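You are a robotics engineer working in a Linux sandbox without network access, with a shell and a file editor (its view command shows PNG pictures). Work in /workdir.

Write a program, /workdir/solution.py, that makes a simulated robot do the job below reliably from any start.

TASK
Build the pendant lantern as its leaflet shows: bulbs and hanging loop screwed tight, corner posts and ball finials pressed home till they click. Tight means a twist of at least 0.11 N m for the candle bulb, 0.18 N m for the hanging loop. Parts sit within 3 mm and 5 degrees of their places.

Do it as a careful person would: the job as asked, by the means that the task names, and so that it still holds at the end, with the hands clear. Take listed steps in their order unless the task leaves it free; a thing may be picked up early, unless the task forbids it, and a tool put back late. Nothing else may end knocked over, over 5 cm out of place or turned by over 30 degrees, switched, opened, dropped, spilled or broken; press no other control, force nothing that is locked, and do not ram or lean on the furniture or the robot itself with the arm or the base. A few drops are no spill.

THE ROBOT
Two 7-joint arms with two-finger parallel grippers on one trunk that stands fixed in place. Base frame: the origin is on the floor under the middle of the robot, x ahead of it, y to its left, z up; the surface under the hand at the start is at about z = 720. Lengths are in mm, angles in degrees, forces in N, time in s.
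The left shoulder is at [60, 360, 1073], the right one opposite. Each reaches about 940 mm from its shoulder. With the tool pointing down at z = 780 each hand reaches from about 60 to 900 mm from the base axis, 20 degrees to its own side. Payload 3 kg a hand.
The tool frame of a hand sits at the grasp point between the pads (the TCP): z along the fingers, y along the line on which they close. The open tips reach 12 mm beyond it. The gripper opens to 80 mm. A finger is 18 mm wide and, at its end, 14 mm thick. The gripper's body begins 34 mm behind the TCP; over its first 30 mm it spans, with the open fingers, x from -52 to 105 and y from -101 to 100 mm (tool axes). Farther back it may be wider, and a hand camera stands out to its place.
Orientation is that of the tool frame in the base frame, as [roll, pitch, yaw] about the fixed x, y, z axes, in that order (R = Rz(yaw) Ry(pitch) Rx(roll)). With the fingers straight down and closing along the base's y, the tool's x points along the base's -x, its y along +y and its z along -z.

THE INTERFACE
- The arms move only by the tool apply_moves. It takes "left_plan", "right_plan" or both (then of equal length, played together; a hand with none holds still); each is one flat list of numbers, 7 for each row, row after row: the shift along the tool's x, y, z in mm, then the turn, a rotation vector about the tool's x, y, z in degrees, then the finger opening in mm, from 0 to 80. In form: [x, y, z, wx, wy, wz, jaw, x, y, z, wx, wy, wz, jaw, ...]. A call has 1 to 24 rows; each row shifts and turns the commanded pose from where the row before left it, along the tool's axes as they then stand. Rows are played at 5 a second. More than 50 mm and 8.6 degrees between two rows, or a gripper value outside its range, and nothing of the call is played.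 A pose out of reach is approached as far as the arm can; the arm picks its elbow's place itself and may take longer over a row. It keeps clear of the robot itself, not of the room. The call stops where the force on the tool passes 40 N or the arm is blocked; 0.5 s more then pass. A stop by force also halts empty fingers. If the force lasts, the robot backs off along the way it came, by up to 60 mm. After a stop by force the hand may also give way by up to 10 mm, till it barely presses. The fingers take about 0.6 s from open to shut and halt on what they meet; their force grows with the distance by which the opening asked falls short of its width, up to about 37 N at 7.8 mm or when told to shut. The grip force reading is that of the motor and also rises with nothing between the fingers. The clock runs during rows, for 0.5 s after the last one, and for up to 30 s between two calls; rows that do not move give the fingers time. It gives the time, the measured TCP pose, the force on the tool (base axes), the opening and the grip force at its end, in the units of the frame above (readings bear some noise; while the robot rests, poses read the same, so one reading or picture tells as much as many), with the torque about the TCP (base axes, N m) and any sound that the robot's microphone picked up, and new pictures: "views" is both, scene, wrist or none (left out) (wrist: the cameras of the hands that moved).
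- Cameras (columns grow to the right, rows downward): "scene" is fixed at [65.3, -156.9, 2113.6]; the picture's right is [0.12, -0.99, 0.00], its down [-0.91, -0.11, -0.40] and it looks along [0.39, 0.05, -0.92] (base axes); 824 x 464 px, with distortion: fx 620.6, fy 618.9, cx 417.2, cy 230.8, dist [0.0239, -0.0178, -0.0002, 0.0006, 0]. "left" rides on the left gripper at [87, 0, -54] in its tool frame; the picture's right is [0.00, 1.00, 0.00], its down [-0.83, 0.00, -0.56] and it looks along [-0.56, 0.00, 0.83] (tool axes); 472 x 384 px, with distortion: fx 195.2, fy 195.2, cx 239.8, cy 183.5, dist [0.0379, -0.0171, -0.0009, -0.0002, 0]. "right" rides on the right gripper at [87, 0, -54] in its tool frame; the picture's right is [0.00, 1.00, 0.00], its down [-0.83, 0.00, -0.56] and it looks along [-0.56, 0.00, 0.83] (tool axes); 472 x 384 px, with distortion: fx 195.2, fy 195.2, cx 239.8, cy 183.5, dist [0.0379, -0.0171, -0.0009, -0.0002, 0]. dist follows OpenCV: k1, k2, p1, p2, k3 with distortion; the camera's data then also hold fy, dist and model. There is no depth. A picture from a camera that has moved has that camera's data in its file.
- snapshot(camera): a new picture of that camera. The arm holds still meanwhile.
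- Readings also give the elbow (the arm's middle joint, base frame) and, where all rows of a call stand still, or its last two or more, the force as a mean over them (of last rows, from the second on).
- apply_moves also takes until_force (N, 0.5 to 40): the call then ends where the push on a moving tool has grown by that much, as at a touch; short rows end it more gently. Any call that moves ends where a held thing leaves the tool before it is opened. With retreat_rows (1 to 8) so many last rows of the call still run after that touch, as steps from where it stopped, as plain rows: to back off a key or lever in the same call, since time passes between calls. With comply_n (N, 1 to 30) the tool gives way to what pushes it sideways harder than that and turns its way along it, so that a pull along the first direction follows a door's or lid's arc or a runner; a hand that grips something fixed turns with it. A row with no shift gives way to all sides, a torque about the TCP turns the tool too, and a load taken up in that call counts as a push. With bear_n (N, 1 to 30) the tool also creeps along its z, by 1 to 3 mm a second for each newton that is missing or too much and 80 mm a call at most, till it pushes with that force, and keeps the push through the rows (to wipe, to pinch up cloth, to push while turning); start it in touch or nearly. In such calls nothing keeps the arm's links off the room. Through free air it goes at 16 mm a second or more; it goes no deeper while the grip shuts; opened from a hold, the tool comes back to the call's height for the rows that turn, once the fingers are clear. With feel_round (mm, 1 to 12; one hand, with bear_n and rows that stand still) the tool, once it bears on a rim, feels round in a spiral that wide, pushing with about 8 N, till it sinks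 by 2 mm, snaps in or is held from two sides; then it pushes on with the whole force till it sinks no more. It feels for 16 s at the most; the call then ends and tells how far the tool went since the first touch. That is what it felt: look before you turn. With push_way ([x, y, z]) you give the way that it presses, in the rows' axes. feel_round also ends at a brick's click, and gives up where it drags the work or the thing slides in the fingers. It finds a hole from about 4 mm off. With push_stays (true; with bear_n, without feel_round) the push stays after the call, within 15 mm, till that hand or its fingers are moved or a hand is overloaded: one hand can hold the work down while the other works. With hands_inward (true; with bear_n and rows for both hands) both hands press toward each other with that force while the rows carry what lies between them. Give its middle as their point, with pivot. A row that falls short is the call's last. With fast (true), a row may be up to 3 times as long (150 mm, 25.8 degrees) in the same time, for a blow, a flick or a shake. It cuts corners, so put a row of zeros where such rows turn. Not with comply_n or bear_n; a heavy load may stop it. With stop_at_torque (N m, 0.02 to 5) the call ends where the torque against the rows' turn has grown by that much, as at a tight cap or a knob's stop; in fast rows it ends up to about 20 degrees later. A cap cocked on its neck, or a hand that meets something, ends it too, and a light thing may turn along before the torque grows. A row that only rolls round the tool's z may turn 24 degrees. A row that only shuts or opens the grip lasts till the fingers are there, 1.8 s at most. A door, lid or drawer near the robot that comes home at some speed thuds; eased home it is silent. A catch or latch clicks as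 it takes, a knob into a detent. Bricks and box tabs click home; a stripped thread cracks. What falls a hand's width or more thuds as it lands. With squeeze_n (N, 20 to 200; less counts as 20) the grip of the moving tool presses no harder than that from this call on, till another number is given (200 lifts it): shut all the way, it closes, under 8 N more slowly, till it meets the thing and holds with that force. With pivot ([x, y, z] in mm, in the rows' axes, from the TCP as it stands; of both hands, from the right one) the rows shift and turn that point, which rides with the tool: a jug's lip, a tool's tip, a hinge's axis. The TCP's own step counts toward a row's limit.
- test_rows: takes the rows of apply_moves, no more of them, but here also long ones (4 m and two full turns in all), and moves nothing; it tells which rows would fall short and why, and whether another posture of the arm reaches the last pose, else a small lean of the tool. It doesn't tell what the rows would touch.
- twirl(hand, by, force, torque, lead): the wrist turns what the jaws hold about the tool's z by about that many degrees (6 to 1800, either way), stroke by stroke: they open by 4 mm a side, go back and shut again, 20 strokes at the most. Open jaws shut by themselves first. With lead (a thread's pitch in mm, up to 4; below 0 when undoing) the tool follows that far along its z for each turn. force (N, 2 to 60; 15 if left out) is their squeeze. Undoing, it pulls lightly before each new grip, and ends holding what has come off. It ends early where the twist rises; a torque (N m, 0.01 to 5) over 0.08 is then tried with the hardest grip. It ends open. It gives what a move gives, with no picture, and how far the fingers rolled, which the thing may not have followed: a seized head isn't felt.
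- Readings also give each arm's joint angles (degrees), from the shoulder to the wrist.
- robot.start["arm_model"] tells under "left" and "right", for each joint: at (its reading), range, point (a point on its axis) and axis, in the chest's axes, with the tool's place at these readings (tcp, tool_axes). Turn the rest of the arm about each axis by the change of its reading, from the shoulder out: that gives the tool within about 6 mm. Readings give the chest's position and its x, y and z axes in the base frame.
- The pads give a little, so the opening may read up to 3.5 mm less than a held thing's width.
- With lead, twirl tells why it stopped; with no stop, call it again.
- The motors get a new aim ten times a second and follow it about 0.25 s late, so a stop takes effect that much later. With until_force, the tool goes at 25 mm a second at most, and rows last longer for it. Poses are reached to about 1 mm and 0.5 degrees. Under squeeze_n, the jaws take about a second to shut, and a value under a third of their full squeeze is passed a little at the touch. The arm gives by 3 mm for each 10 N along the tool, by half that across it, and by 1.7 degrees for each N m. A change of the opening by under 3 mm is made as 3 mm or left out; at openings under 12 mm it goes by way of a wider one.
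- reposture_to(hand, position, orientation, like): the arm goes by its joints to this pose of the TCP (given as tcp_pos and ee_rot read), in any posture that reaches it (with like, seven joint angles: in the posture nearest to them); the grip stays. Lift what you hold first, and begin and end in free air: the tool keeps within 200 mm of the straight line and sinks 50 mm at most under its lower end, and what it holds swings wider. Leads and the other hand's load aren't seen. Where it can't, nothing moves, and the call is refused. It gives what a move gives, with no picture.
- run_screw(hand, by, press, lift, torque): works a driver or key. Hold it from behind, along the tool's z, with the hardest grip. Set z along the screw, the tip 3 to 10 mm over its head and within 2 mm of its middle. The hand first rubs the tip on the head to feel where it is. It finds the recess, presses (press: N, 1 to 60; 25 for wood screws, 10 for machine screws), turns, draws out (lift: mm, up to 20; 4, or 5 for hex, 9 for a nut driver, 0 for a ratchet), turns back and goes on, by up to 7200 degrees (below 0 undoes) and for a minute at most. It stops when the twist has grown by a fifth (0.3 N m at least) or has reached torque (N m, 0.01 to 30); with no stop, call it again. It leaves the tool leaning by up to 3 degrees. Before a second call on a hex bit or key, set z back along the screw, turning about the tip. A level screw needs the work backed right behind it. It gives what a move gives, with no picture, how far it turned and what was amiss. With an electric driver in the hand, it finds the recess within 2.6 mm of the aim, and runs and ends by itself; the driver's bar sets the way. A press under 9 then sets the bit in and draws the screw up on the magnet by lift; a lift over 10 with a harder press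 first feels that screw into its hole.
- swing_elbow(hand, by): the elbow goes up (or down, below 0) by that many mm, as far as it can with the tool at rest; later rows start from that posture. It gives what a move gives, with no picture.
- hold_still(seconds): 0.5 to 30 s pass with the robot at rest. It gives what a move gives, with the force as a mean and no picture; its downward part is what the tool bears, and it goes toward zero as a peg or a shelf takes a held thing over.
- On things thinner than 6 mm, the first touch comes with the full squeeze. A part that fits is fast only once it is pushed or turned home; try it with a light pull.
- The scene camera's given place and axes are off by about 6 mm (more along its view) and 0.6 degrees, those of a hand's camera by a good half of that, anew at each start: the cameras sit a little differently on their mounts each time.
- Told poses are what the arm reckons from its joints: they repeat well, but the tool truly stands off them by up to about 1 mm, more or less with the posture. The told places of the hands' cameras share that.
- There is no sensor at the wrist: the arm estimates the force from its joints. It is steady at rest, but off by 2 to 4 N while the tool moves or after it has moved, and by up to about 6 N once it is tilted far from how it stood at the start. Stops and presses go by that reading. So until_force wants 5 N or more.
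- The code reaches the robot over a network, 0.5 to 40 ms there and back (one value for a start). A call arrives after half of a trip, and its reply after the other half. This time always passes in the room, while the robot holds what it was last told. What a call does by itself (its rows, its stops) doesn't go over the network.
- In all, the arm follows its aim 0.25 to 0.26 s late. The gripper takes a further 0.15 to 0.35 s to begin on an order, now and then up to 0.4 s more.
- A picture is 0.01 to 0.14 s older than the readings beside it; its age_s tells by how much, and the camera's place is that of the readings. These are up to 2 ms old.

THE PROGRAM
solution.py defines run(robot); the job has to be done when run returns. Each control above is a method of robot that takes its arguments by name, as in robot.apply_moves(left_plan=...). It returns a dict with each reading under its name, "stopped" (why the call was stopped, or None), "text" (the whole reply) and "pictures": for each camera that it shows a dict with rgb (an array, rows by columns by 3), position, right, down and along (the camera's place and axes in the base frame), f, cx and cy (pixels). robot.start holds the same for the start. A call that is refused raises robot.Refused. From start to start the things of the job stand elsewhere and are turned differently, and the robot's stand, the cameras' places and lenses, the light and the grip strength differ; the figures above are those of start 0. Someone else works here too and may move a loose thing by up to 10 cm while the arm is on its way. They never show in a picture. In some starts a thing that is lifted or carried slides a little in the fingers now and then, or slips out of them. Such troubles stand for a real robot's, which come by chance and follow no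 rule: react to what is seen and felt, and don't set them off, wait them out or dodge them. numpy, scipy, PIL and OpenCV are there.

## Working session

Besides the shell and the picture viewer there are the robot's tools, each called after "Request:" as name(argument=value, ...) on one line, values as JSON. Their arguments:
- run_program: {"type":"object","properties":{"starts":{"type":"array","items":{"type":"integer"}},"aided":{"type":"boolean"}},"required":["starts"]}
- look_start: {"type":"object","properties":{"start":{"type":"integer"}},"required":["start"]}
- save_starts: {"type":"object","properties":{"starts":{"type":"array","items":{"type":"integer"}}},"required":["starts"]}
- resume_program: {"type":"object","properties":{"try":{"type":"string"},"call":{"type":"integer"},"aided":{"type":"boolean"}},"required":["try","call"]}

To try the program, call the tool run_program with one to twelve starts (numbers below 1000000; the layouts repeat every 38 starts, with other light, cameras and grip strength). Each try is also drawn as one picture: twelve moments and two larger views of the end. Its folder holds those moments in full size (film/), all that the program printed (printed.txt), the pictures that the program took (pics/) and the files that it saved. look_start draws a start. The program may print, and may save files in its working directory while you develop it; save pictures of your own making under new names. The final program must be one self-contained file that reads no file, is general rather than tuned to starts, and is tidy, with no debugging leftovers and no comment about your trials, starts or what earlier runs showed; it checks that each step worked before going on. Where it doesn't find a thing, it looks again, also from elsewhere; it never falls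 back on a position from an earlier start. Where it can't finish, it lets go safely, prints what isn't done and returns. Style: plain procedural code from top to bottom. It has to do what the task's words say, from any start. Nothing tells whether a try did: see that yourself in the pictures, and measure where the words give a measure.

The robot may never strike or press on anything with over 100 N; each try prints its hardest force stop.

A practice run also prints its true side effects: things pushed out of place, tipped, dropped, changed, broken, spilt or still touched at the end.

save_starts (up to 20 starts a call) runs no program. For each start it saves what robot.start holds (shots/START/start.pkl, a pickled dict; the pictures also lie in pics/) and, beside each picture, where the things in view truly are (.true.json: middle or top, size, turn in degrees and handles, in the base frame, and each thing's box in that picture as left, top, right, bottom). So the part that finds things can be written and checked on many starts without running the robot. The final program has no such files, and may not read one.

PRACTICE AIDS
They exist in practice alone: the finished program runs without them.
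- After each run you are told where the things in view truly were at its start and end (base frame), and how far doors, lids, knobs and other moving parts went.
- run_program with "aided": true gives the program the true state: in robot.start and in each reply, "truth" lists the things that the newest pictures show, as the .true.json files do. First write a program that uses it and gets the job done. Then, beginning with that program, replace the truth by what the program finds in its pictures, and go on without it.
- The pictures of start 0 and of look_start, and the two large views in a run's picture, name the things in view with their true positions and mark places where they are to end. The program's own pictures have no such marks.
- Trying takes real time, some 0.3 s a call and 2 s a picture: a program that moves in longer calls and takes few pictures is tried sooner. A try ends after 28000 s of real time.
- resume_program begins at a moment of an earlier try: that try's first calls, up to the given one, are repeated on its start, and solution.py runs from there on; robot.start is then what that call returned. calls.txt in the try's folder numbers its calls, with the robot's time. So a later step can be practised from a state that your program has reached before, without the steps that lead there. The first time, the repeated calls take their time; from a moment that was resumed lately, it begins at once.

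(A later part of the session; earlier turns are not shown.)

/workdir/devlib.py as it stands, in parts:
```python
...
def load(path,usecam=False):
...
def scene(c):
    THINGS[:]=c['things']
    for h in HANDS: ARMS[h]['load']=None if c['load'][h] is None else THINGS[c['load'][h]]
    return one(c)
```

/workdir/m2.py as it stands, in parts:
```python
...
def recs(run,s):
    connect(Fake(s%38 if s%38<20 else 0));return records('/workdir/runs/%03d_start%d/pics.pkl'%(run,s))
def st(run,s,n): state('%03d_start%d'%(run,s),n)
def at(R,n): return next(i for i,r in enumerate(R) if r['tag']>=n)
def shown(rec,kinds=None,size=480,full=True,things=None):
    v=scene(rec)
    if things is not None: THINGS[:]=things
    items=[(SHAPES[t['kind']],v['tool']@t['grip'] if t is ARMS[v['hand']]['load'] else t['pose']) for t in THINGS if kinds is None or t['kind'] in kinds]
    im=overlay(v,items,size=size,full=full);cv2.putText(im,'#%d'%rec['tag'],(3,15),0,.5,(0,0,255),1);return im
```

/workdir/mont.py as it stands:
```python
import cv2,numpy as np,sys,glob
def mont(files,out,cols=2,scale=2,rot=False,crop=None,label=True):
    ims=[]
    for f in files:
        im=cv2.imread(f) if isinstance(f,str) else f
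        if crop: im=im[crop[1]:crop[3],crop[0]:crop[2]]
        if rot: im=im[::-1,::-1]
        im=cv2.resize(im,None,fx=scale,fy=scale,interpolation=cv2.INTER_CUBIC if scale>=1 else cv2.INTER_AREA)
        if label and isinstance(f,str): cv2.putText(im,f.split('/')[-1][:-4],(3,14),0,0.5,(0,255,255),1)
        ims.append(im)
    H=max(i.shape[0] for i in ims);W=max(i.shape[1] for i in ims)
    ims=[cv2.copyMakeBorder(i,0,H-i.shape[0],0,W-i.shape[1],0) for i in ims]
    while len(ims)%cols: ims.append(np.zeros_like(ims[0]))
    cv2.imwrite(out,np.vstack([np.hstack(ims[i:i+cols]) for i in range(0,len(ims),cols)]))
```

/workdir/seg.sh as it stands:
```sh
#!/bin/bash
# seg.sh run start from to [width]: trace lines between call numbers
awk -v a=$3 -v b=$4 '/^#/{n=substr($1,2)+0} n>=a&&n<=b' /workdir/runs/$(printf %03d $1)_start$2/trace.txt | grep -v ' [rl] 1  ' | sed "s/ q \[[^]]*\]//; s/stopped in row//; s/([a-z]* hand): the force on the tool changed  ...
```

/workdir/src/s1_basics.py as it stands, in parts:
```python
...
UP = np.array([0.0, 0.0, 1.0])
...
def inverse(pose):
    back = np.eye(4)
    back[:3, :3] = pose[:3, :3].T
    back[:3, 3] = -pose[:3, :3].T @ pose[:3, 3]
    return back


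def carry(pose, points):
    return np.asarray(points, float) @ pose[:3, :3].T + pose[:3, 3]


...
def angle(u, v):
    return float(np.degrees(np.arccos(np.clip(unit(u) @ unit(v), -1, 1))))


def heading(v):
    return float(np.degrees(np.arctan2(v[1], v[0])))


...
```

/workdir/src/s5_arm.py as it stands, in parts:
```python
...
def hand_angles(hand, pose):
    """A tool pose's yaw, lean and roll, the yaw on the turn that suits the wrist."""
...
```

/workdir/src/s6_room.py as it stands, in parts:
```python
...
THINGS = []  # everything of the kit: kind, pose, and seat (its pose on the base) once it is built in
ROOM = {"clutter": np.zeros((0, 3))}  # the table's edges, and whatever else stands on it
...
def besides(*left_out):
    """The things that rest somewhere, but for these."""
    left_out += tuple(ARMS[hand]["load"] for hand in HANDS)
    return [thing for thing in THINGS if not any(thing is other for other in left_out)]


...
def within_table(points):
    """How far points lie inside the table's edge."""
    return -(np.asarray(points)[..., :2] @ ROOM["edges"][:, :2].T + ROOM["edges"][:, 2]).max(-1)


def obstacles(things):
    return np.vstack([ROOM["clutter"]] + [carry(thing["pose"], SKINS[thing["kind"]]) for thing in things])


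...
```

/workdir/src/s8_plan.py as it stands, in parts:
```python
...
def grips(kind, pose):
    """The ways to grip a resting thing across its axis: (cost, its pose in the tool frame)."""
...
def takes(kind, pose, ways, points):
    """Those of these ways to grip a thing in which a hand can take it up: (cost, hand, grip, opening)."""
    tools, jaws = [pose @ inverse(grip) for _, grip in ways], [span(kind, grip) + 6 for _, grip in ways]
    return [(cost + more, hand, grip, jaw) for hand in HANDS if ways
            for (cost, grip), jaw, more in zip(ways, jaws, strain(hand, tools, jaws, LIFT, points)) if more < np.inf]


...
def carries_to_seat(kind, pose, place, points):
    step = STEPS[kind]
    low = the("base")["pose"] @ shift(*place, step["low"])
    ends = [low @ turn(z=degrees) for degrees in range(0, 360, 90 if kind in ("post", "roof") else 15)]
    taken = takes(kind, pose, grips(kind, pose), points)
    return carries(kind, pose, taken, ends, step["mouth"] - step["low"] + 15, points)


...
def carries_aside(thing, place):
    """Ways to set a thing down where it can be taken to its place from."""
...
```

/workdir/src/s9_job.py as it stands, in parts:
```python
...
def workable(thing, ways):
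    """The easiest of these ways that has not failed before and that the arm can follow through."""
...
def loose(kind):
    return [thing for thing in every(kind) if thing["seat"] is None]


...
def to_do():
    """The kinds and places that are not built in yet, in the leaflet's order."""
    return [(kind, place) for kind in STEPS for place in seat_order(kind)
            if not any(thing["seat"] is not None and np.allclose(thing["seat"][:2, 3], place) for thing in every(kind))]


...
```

View /workdir/v/a.png

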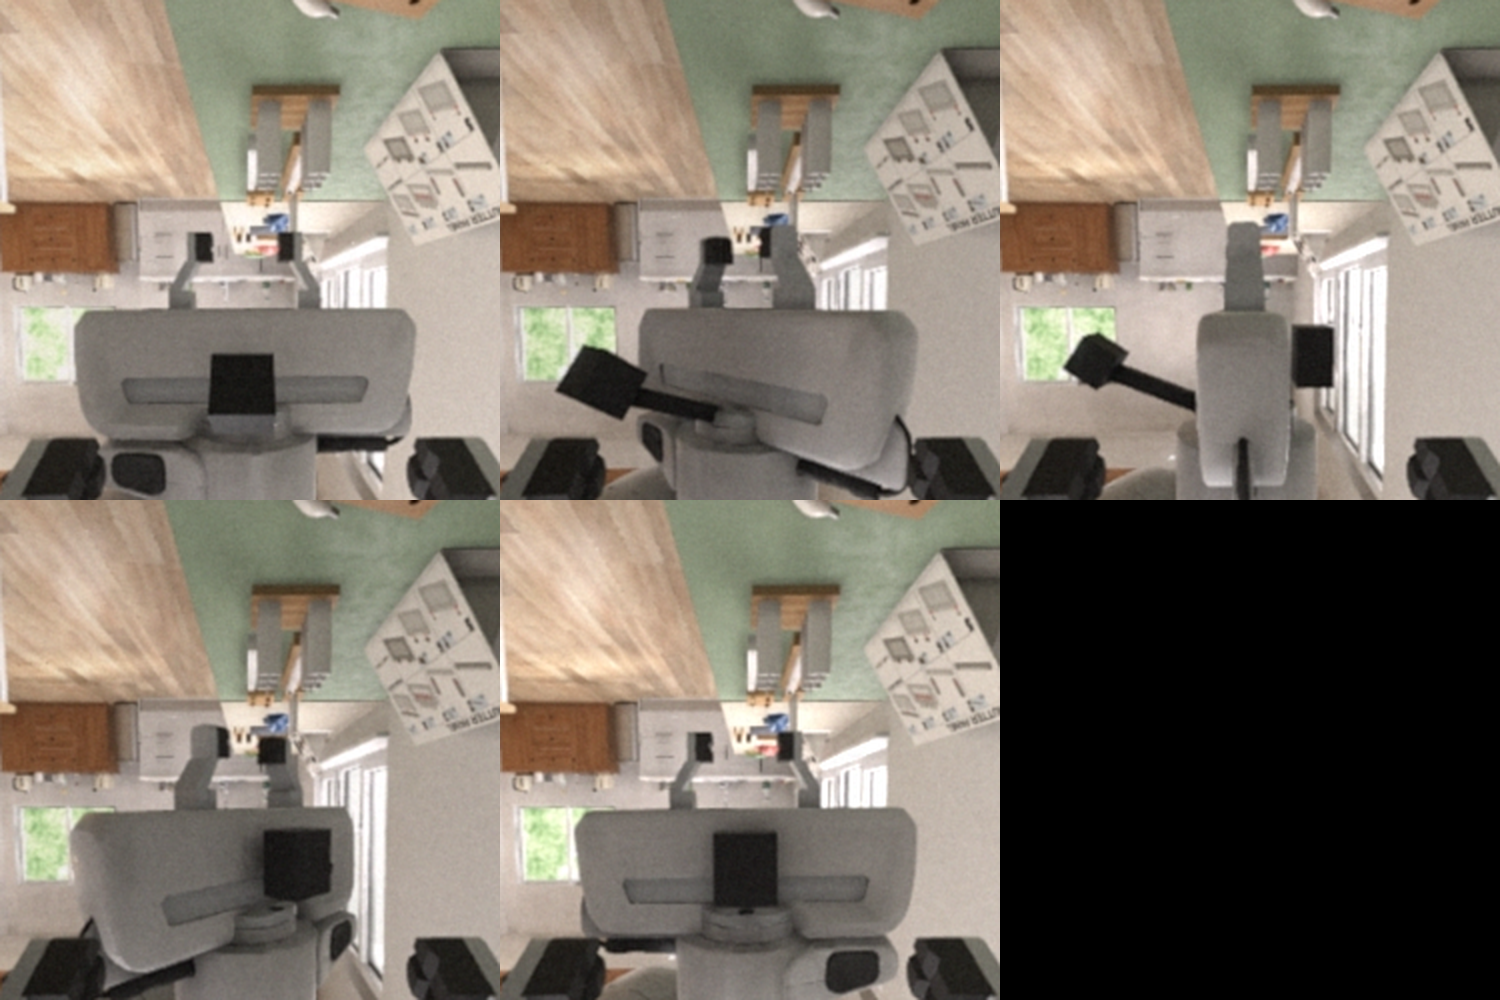

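```bash
cd /workdir; rm -rf src_030; cp -r src src_030; cat carries.py; cat ed.py; python3 - <<'E'
import json,glob
for s in range(20):
    for f in glob.glob(f'/workdir/shots/{s}/pics/*scene.true.json'):
        for t in json.load(open(f))['things']:
            if t['name']=='lantern base':
                x,y,_=t['centre'];print(s,x,y,round(min(((x-60)**2+(y-d)**2)**.5 for d in (360,-360))),end=' | ')
E
```

```text
import re,glob,sys
for d in sorted(glob.glob('/workdir/runs/%03d_*'%int(sys.argv[1])),key=lambda d:int(d.split('start')[-1])):
    s=d.split('start')[-1]
    if sys.argv[2:] and s not in sys.argv[2:]: continue
    out=[];cur=None
    for l in open(d+'/trace.txt'):
        if l.startswith('PLAN'): cur=dict(k=l.split()[1],w=None,ev=[]);out.append(cur)
        m=re.match(r'#(\d+) t(\d+) .* w ([\d.]+) ([\d.]+) q',l)
        if m and cur and not cur.get('end'):
            n,t,w,f=int(m[1]),int(m[2]),float(m[3]),float(m[4])
            if cur['w'] is None:
                if 'squeeze' in l and f>10: cur.update(w=w,t=t,f=f)
            elif 'squeeze' in l: cur['end']=1
            elif abs(w-cur['w'])>.6:
                cur['ev'].append('#%d +%ds %.1f>%.1f'%(n,t-cur['t'],cur['w'],w));cur['w']=w
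                if w<1: cur['end']=1
    print(s,'F%.0f'%max(c.get('f',0) for c in out),' '.join(c['k'][:2]+(str(c['ev'][:3]).replace("'",'') if c['ev'] else '') for c in out if c['w'] is not None))
def sub(p,*pairs):
    p='/workdir/'+p;s=open(p).read()
    for a,b in pairs:
        assert s.count(a)==1,(p,a,s.count(a))
        s=s.replace(a,b)
    open(p,'w').write(s)
def between(p,a,b,new):
    p='/workdir/'+p;s=open(p).read();i=s.index(a);j=s.index(b,i+1) if b else len(s)
    open(p,'w').write(s[:i]+new+s[j:])
0 675.0 -150.0 650 | 1 607.0 -17.0 646 | 2 547.0 -34.0 586 | 3 701.0 -58.0 709 | 4 661.0 63.0 670 | 5 627.0 -8.0 667 | 6 675.0 -68.0 681 | 7 680.0 -81.0 680 | 8 570.0 -77.0 583 | 9 725.0 -4.0 754 | 10 675.0 0.0 713 | 11 716.0 -47.0 727 | 12 663.0 -1.0 702 | 13 534.0 -154.0 517 | 14 662.0 -136.0 642 | 15 616.0 -170.0 588 | 16 685.0 66.0 691 | 17 744.0 14.0 767 | 18 621.0 -149.0 599 | 19 565.0 -121.0 559 | 
```

```bash
cd /workdir; ./seg.sh 30 19 630 760 170 | grep -v "^ fit base take\|look" | head -120
```

```text
#630 t1198 l 19 [698.9 287. 939.7] [-88.5 -0.1 -0.1] F [-0.9 -0.7 0.5] w 29.2 0.0 
#633 t1200 l 4 jaw [699. 286.7 940.1] [-88.4 -0.1 0.] F [-0.7 -1. 0.5] w 29.2 0.1 
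#635 t1203 l 8 uf10.0} [699.2 285.6 894.7] [-88.9 0.2 -0.4] F [-0.6 -1.3 0.9] w 29.2 0.1 
#636 t1205 l 4 jaw [699.2 285.6 894.8] [-88.9 0.2 -0.4] F [-0.6 -1.3 0.8] w 11.9 30.3 
#637 t1206 l 6 [699.3 285.9 939.3] [-88.9 0.2 -0.4] F [0. -0.4 0.6] w 11.2 30.1 
 held post true-belief in tool [-323.1 -80.7 43.] tilt 0.4/0.0
#640 t1215 l 24 [443.5 -60.5 942.] [-81.5 0.3 0.1] F [-0.1 -0.6 0.7] w 5.4 30.3 
 held post true-belief in tool [-5.6 181.7 46.2] tilt 0.3/0.0
 fit post seen_grip moved [0.3 -0.1 0.] [-0. -0.1 -0.] agree 0.82 
 fit post seen_grip moved [0.1 0.3 -1.6] [1.4 -0.1 -0.7] agree 0.79 
#644 t1218 l 3 [482.2 -60.3 931.5] [-81.5 0.3 -0.9] F [-2.2 -1.2 0.4] w 6.1 30.0 
 held post true-belief in tool [0.3 144.9 33.7] tilt 0.8/0.0
 fit base sight_mouth moved [-2.8 -0.2 -0.4] [0. -0. 0.6] agree 0.69 ERR [-0.1 0.2 0.6] tilt 0.0/0.0
#647 t1220 l 3 uf7.0} [479.6 -61.1 923.7] [-81. -0.1 -0.7] F [-3.2 -1. 2.1] w 6.1 30.5 
 held post true-belief in tool [0.2 147. 26.6] tilt 0.5/0.0
 fit base sight_mouth moved [-2.8 0. -0.5] [0. -0. 0.5] agree 0.70 ERR [-0.1 0.4 0.5] tilt 0.0/0.0
#650 t1222 l 2 uf7.0} [479.4 -60.3 921.2] [-81.1 -0.1 -0.6] F [-3.8 -1.1 1.2] w 6.1 30.3 
 fit post seen_grip moved [0.1 0. -0.] [0. 0.3 0.] agree 0.16 
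 fit post seen_grip moved [0. -0.1 0.1] [-2.6 0.5 -0.2] agree 0.16 
#652 t1224 l 7 uf7.0} [479.2 -60.7 910.] [-81. -0.1 -0.5] F [-3.5 -1. 2.] w 6.1 30.3 
#653 t1225 l 4 uf7.0} [479. -61.3 909.5] [-81.1 -0.1 -0.6] F [-3.2 -0.5 2.1] w 6.1 30.0 3 FORCE 
#654 t1226 l 2 [479.3 -60. 921.] [-80.6 0.1 -0.3] F [-3.6 -1.1 -0.5] w 6.1 30.1 
#655 t1227 l 2 [479.2 -57.9 919.6] [-80.6 0.2 0.1] F [-4.1 -0.9 1.] w 6.1 30.3 
#656 t1229 l 7 uf7.0} [479.6 -58.3 910.3] [-80.7 0.6 0.2] F [-3.8 0.2 1.2] w 6.1 30.1 
#657 t1230 l 4 uf7.0} [479.5 -57.9 910.3] [-80.7 0.1 -0.2] F [-3.6 -0.5 0.] w 6.1 29.5 3 FORCE 
#658 t1231 l 2 [479.2 -57.9 920.9] [-80.7 0.4 0.2] F [-2.9 -0.5 -0.3] w 6.1 29.9 
#659 t1232 l 2 [479.3 -62. 919.6] [-80.7 0.5 0.3] F [-2.6 -0.4 1.1] w 6.1 29.9 
#660 t1234 l 7 uf7.0} [479.7 -61.8 911.4] [-80.7 0.4 0.4] F [-3.6 -0.4 2.9] w 6.1 30.0 
#661 t1235 l 4 uf7.0} [479.2 -61.9 911.5] [-80.6 0.3 0.3] F [-3.9 -0.8 0.8] w 6.1 30.2 2 FORCE 
#662 t1236 l 2 [479.6 -61.9 921.] [-80.7 0.4 0.3] F [-2.8 -0.8 -1.6] w 6.1 29.7 
#663 t1237 l 2 [478.6 -59.5 920.1] [-81.2 -0.1 0.] F [-2.8 -1.2 0.6] w 5.8 29.8 
#664 t1239 l 7 uf7.0} [478.7 -59.5 912.2] [-81.2 -0.1 0.] F [-2.3 -0.3 5.4] w 5.8 30.0 
#665 t1240 l 4 uf7.0} [478.6 -59.9 912.2] [-81.2 -0.1 0.] F [-2.2 -0.6 1.8] w 5.8 30.0 3 FORCE 
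#666 t1241 l 2 [478.4 -60. 921.5] [-81.2 0. 0.] F [-2.4 -0.9 -0.8] w 5.8 30.1 
#668 t1244 l 7 uf7.0} [480.1 -60.2 912.9] [-81.2 -0.1 -0.2] F [-3.1 -0.2 1.8] w 5.8 30.4 7 FORCE 
#669 t1245 l 5 uf7.0} [479.9 -61. 912.9] [-80.9 -0.1 -0.3] F [-2.7 -0.4 1.3] w 5.8 30.1 3 FORCE 
#670 t1246 l 2 [480.3 -60.7 921.7] [-80.8 -0.2 -0.3] F [-2.2 -1.3 0.] w 5.8 30.0 
#672 t1248 l 7 uf7.0} [479. -60.6 913.6] [-80.8 0.1 0.3] F [-1.9 -0.6 1.9] w 5.8 29.6 7 FORCE 
#673 t1249 l 2 [478.2 -60. 921.2] [-80.8 0.1 0.3] F [-1.9 -0.8 1.1] w 5.8 30.0 
#675 t1252 l 7 uf7.0} [479.8 -59.7 914.2] [-80.8 0.2 -0.2] F [-2.1 -0.9 1.2] w 5.8 30.0 7 FORCE 
 PECKS post 9 False
#677 t1254 l 2 [479.7 -58.7 931.] [-80.8 0.2 -0.2] F [-2.9 -1.2 -0.4] w 5.4 29.7 
#678 t1255 l 3 [443. -58.7 941.4] [-81.5 0. 0.1] F [-0.2 -0.7 -0.5] w 5.0 30.3 
 held post true-belief in tool [-6.2 181.6 46.2] tilt 0.2/0.0
 fit post seen_grip moved [-0. -0.1 -0.] [0.2 0.1 0.] agree 0.83 
 fit post seen_grip moved [-0. -0.3 -0.1] [0.6 0.1 0.2] agree 0.82 
#681 t1257 l 3 [482.4 -59.4 931.9] [-81.6 -0.2 -0.2] F [-2.8 -0.7 -1.3] w 5.8 30.1 
 held post true-belief in tool [0.5 143.4 36.1] tilt 0.2/0.0
 fit base sight_mouth moved [-2.7 -0. -0.5] [0.1 0. 0.5] agree 0.68 ERR [-0.1 0.4 0.5] tilt 0.1/0.0
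#684 t1259 l 4 uf7.0} [479.5 -59.5 923.8] [-81.1 -0.2 0.2] F [-0.3 -0.5 0.5] w 5.4 30.3 
 held post true-belief in tool [-0.9 145.5 28.8] tilt 0.2/0.0
 fit base sight_mouth moved [-2.6 0.2 -0.4] [0. -0. 0.4] agree 0.73 ERR [0.1 0.6 0.6] tilt 0.0/0.0
#687 t1261 l 2 uf7.0} [478.4 -59.9 921.1] [-81.1 -0.3 0.2] F [-0.8 -0.2 0.3] w 5.4 30.2 
 fit post seen_grip moved [0.1 0. 0.] [0. 0.2 0.] agree 0.15 
 fit post seen_grip moved [-0. 0. 0.] [-0.9 0.4 0.1] agree 0.15 
#689 t1264 l 7 uf7.0} [478.8 -59.8 915.7] [-81.1 -0.3 0.3] F [-1.1 -0.5 0.7] w 5.4 30.1 7 FORCE 
#692 t1267 l 7 uf7.0} [479.8 -57.8 916.1] [-81. -0.3 -0.2] F [-1.7 -0.7 0.8] w 5.4 29.8 6 FORCE 
#694 t1268 l 2 [479.7 -60.9 919.5] [-81.1 -0.2 -0.2] F [-0.6 -0.4 0.8] w 5.4 29.9 
#695 t1270 l 7 uf7.0} [479.2 -61.2 916.5] [-81.1 0.1 -0.2] F [-0.2 -0.6 1.8] w 5.4 30.0 6 FORCE 
#697 t1272 l 2 [478.7 -58.3 919.8] [-81. -0. 0.1] F [-0.6 -0.9 0.3] w 5.4 29.9 
#698 t1274 l 7 uf7.0} [479. -59.3 916.7] [-81. -0.3 0.1] F [-1.1 -1.4 1.] w 5.4 30.1 6 FORCE 
#701 t1277 l 7 uf7.0} [480.4 -59.5 917.] [-81. -0.3 0.1] F [-1.2 -1.4 1.] w 5.4 30.0 6 FORCE 
#704 t1280 l 7 uf7.0} [478.3 -60.9 917.5] [-81.5 0. 0.1] F [-1.1 -0.6 1.8] w 5.4 29.1 5 FORCE 
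#706 t1281 l 2 [481.3 -58. 919.6] [-80.9 0. -0.4] F [-1.7 -1. 1.5] w 5.4 29.8 
#707 t1283 l 7 uf7.0} [480.7 -58.8 917.4] [-81. 0. -0.3] F [-1.1 -0.2 2.2] w 5.4 29.8 5 FORCE 
 PECKS post 7 False
#709 t1285 l 2 [480.7 -58.1 931.3] [-81. 0. -0.3] F [-0.4 0.1 -0.9] w 5.4 29.9 
#710 t1286 l 3 [442.8 -58.2 941.7] [-81.3 -0.3 0.2] F [-0.4 -1.2 -0.1] w 5.0 30.0 
 held post true-belief in tool [-6.9 181.2 47.2] tilt 0.3/0.0
 fit post seen_grip moved [-1. -0.6 0.2] [0. 1. 0.2] agree 0.85 
 fit post seen_grip moved [-0.7 -1.1 4.4] [-0.2 1.1 2.8] agree 0.81 
#713 t1288 l 3 [482.1 -58. 931.6] [-81.8 -0. 0.7] F [0. -0.1 0.2] w 0.0 23.4 3 (left hand): the held thing left the tool; the commanded pose is now the measured one 
SETBACK the post slipped out of the fingers ['build', 'build_in', 'bring', 'transfer', 'insert', 'travel', 'make_way', 'go_if_clear', 'play']
#714 t1289 r 4 jaw [380.3 -558.6 1081.6] [-30.1 -0.1 -0.2] F [-0.7 -0.2 1.2] w 28.1 0.0 
#715 t1291 l 4 jaw [482. -58. 931.7] [-81.8 0. 0.7] F [0. 0. 0.1] w 10.1 0.2 
#716 t1292 l 3 [482. -57.9 951.8] [-81.8 0. 0.7] F [0.3 0.2 -0.1] w 10.1 0.1 
#717 t1297 l 20 [379.9 559.7 1080.4] [30.2 0.2 -0.] F [-0.4 -1.1 1.1] w 10.1 0.2 
#718 t1299 r 7 [480.7 -479.2 1041.4] [-0.2 25. -0.4] F [-1.4 1.2 -1.3] w 28.1 0.2 
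#719 t1301 r 4 jaw [480.6 -479.1 1041.5] [-0.2 24.9 -0.4] F [-0.1 0.8 -1.4] w 79.9 0.1 
#722 t1304 r 7 [680.3 -479.9 1040.8] [-0.2 15.1 0.] F [-0.6 0.4 -1.] w 79.9 0.0 
#725 t1306 r 7 [679.9 -299. 1040.1] [-0.2 15.1 0.] F [-0.1 -0.6 0.1] w 79.9 0.1 
#728 t1309 r 7 [480.1 -300.6 1039.4] [0. 24.7 -0.1] F [0.7 0.5 -0.6] w 79.9 0.1 
#731 t1312 r 7 [479.5 -120.1 1039.2] [0.1 24.8 -0.2] F [-1.6 -0.3 0.] w 79.9 0.0 
#734 t1315 r 7 [679.4 -120. 1039.2] [0.1 15.1 0.1] F [-2.4 1.1 0.8] w 79.9 0.0 
#737 t1320 r 17 [380.6 -560.8 1080.3] [-29.9 0.1 0.1] F [2.2 1.1 -0.6] w 79.9 0.0 
#738 t1322 l 7 [479.5 379.5 1039.8] [-0.1 25. 0.2] F [-2.5 -2.2 1.] w 10.1 0.1 
#739 t1324 l 4 jaw [479.4 379.8 1040.2] [0. 25. 0.2] F [-1.8 -2.3 0.5] w 79.9 0.1 
#742 t1326 l 7 [680.6 379.6 1039.3] [0. 15.2 -0.4] F [-0.4 -0.5 0.8] w 79.9 0.1 
#745 t1329 l 6 [680.3 209.8 1040.3] [0.1 14.9 0.] F [-0.7 -1.4 -0.7] w 79.9 0.0 
#748 t1332 l 7 [479.8 210.2 1039.2] [0.1 24.7 -0.2] F [-2.1 -2. 2.1] w 79.9 0.0 
#751 t1334 l 6 [479.6 40.3 1040.2] [-0. 25. 0.1] F [-1.7 -1.3 1.6] w 79.9 0.0 
#754 t1337 l 7 [680.4 39.7 1039.3] [-0. 15.1 0.1] F [-1.7 -1.9 -0.2] w 79.9 0.0 
CHECKPOINT 756 scanned
CHECKPOINT 756 surveyed
CHECKPOINT 756 post
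SETBACK no post is within reach ['build', 'build_in', 'bring']
#757 t1369 r 4 jaw [380.7 -560.3 1080.6] [-29.8 0.1 0.1] F [0.4 0.9 -0.6] w 79.9 0.0 
#758 t1371 l 4 jaw [680.5 39.7 1040.1] [0. 15. -0.] F [-1.9 -1.8 -0.3] w 79.9 0.0 
#759 t1375 l 19 [380.5 560.1 1079.7] [30. 0.1 0.1] F [0.8 -0.6 -0.3] w 79.9 0.1 
#760 t1377 r 7 [480.7 -480. 1040.1] [0.2 25.1 0.] F [-1.6 0.5 -0.8] w 79.9 0.0 
```

```bash
cd /workdir; cat > x1.py <<'E'
from m2 import *
st(30,19,756)
for t in THINGS:
    if t['kind'] in('post','base','rack'): print(t['kind'],t['pose'][:3,3].round(),angle(t['pose'][:3,2],UP),heading(t['pose'][:3,0]),t['seat'] is not None)
R=recs(30,19)
mont([shown(R[at(R,n)],['post']) for n in (642,712,733,736,753,756)],3)
E
grep -n "def mont" -A8 devlib.py; python3 x1.py
```

```text
base [ 564. -121.  720.] 0.0 98.86975750624624 False
post [ 503. -205.  728.] 0.0 9.60754348170856 True
post [624. -38. 728.] 0.0 9.300811670020746 True
post [ 647. -182.  728.] 0.0 9.671302527205695 True
rack [615. 285. 720.] 0.0 0.948064417797127 False
post [408. -37. 726.] 89.95341933054625 99.51608999626029 FalseTraceback (most recent call last):
  File "/workdir/x1.py", line 6, in <module>
    mont([shown(R[at(R,n)],['post']) for n in (642,712,733,736,753,756)],3)
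    ~~~~^^^^^^^^^^^^^^^^^^^^^^^^^^^^^^^^^^^^^^^^^^^^^^^^^^^^^^^^^^^^^^^^^^^
  File "/workdir/mont.py", line 14, in mont
    cv2.imwrite(out,np.vstack([np.hstack(ims[i:i+cols]) for i in range(0,len(ims),cols)]))
    ~~~~~~~~~~~^^^^^^^^^^^^^^^^^^^^^^^^^^^^^^^^^^^^^^^^^^^^^^^^^^^^^^^^^^^^^^^^^^^^^^^^^^^
cv2.error: OpenCV(4.12.0) :-1: error: (-5:Bad argument) in function 'imwrite'
> Overload resolution failed:
>  - Expected 'filename' to be a str or path-like object
>  - Expected 'filename' to be a str or path-like object
```

```bash
cd /workdir; grep -n "def mont" mont.py; cat > x1.py <<'E'
from m2 import *
st(30,19,756)
print(ROOM['edges'])
t=loose('post')[0];print(within_table(carry(t['pose'],[(0,0,0),(0,0,194)])))
pts=obstacles(besides(t));place=to_do()[0][1]
tk=takes('post',t['pose'],grips('post',t['pose']),pts);print(len(tk),[(round(c),h,hand_angles(h,t['pose']@inverse(g)).round(),round(inverse(g)[2,3])) for c,h,g,_ in tk][:40])
print(len(carries_to_seat('post',t['pose'],place,pts)),len(carries_aside(t,place)))
for w in carries_to_seat('post',t['pose'],place,pts)+carries_aside(t,place): print(round(w[0]),w[1],hand_angles(w[1],t['pose']@inverse(w[2])).round(),w[3][:3,3].round(),hand_angles(w[1],w[3]@inverse(w[2])).round(),bool(workable(t,[w])))
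R=recs(30,19)
mont([shown(R[at(R,n)],['post']) for n in (642,712,736,753)],'/workdir/v/a.png',2)
E
python3 x1.py
```

```text
2:def mont(files,out,cols=2,scale=2,rot=False,crop=None,label=True):
[[   -0.    -1.  -850.]
 [    1.    -0. -1030.]
 [   -1.     0.   340.]
 [   -0.     1.  -360.]]
[ 68.44 259.77]
0 []
0 0
```

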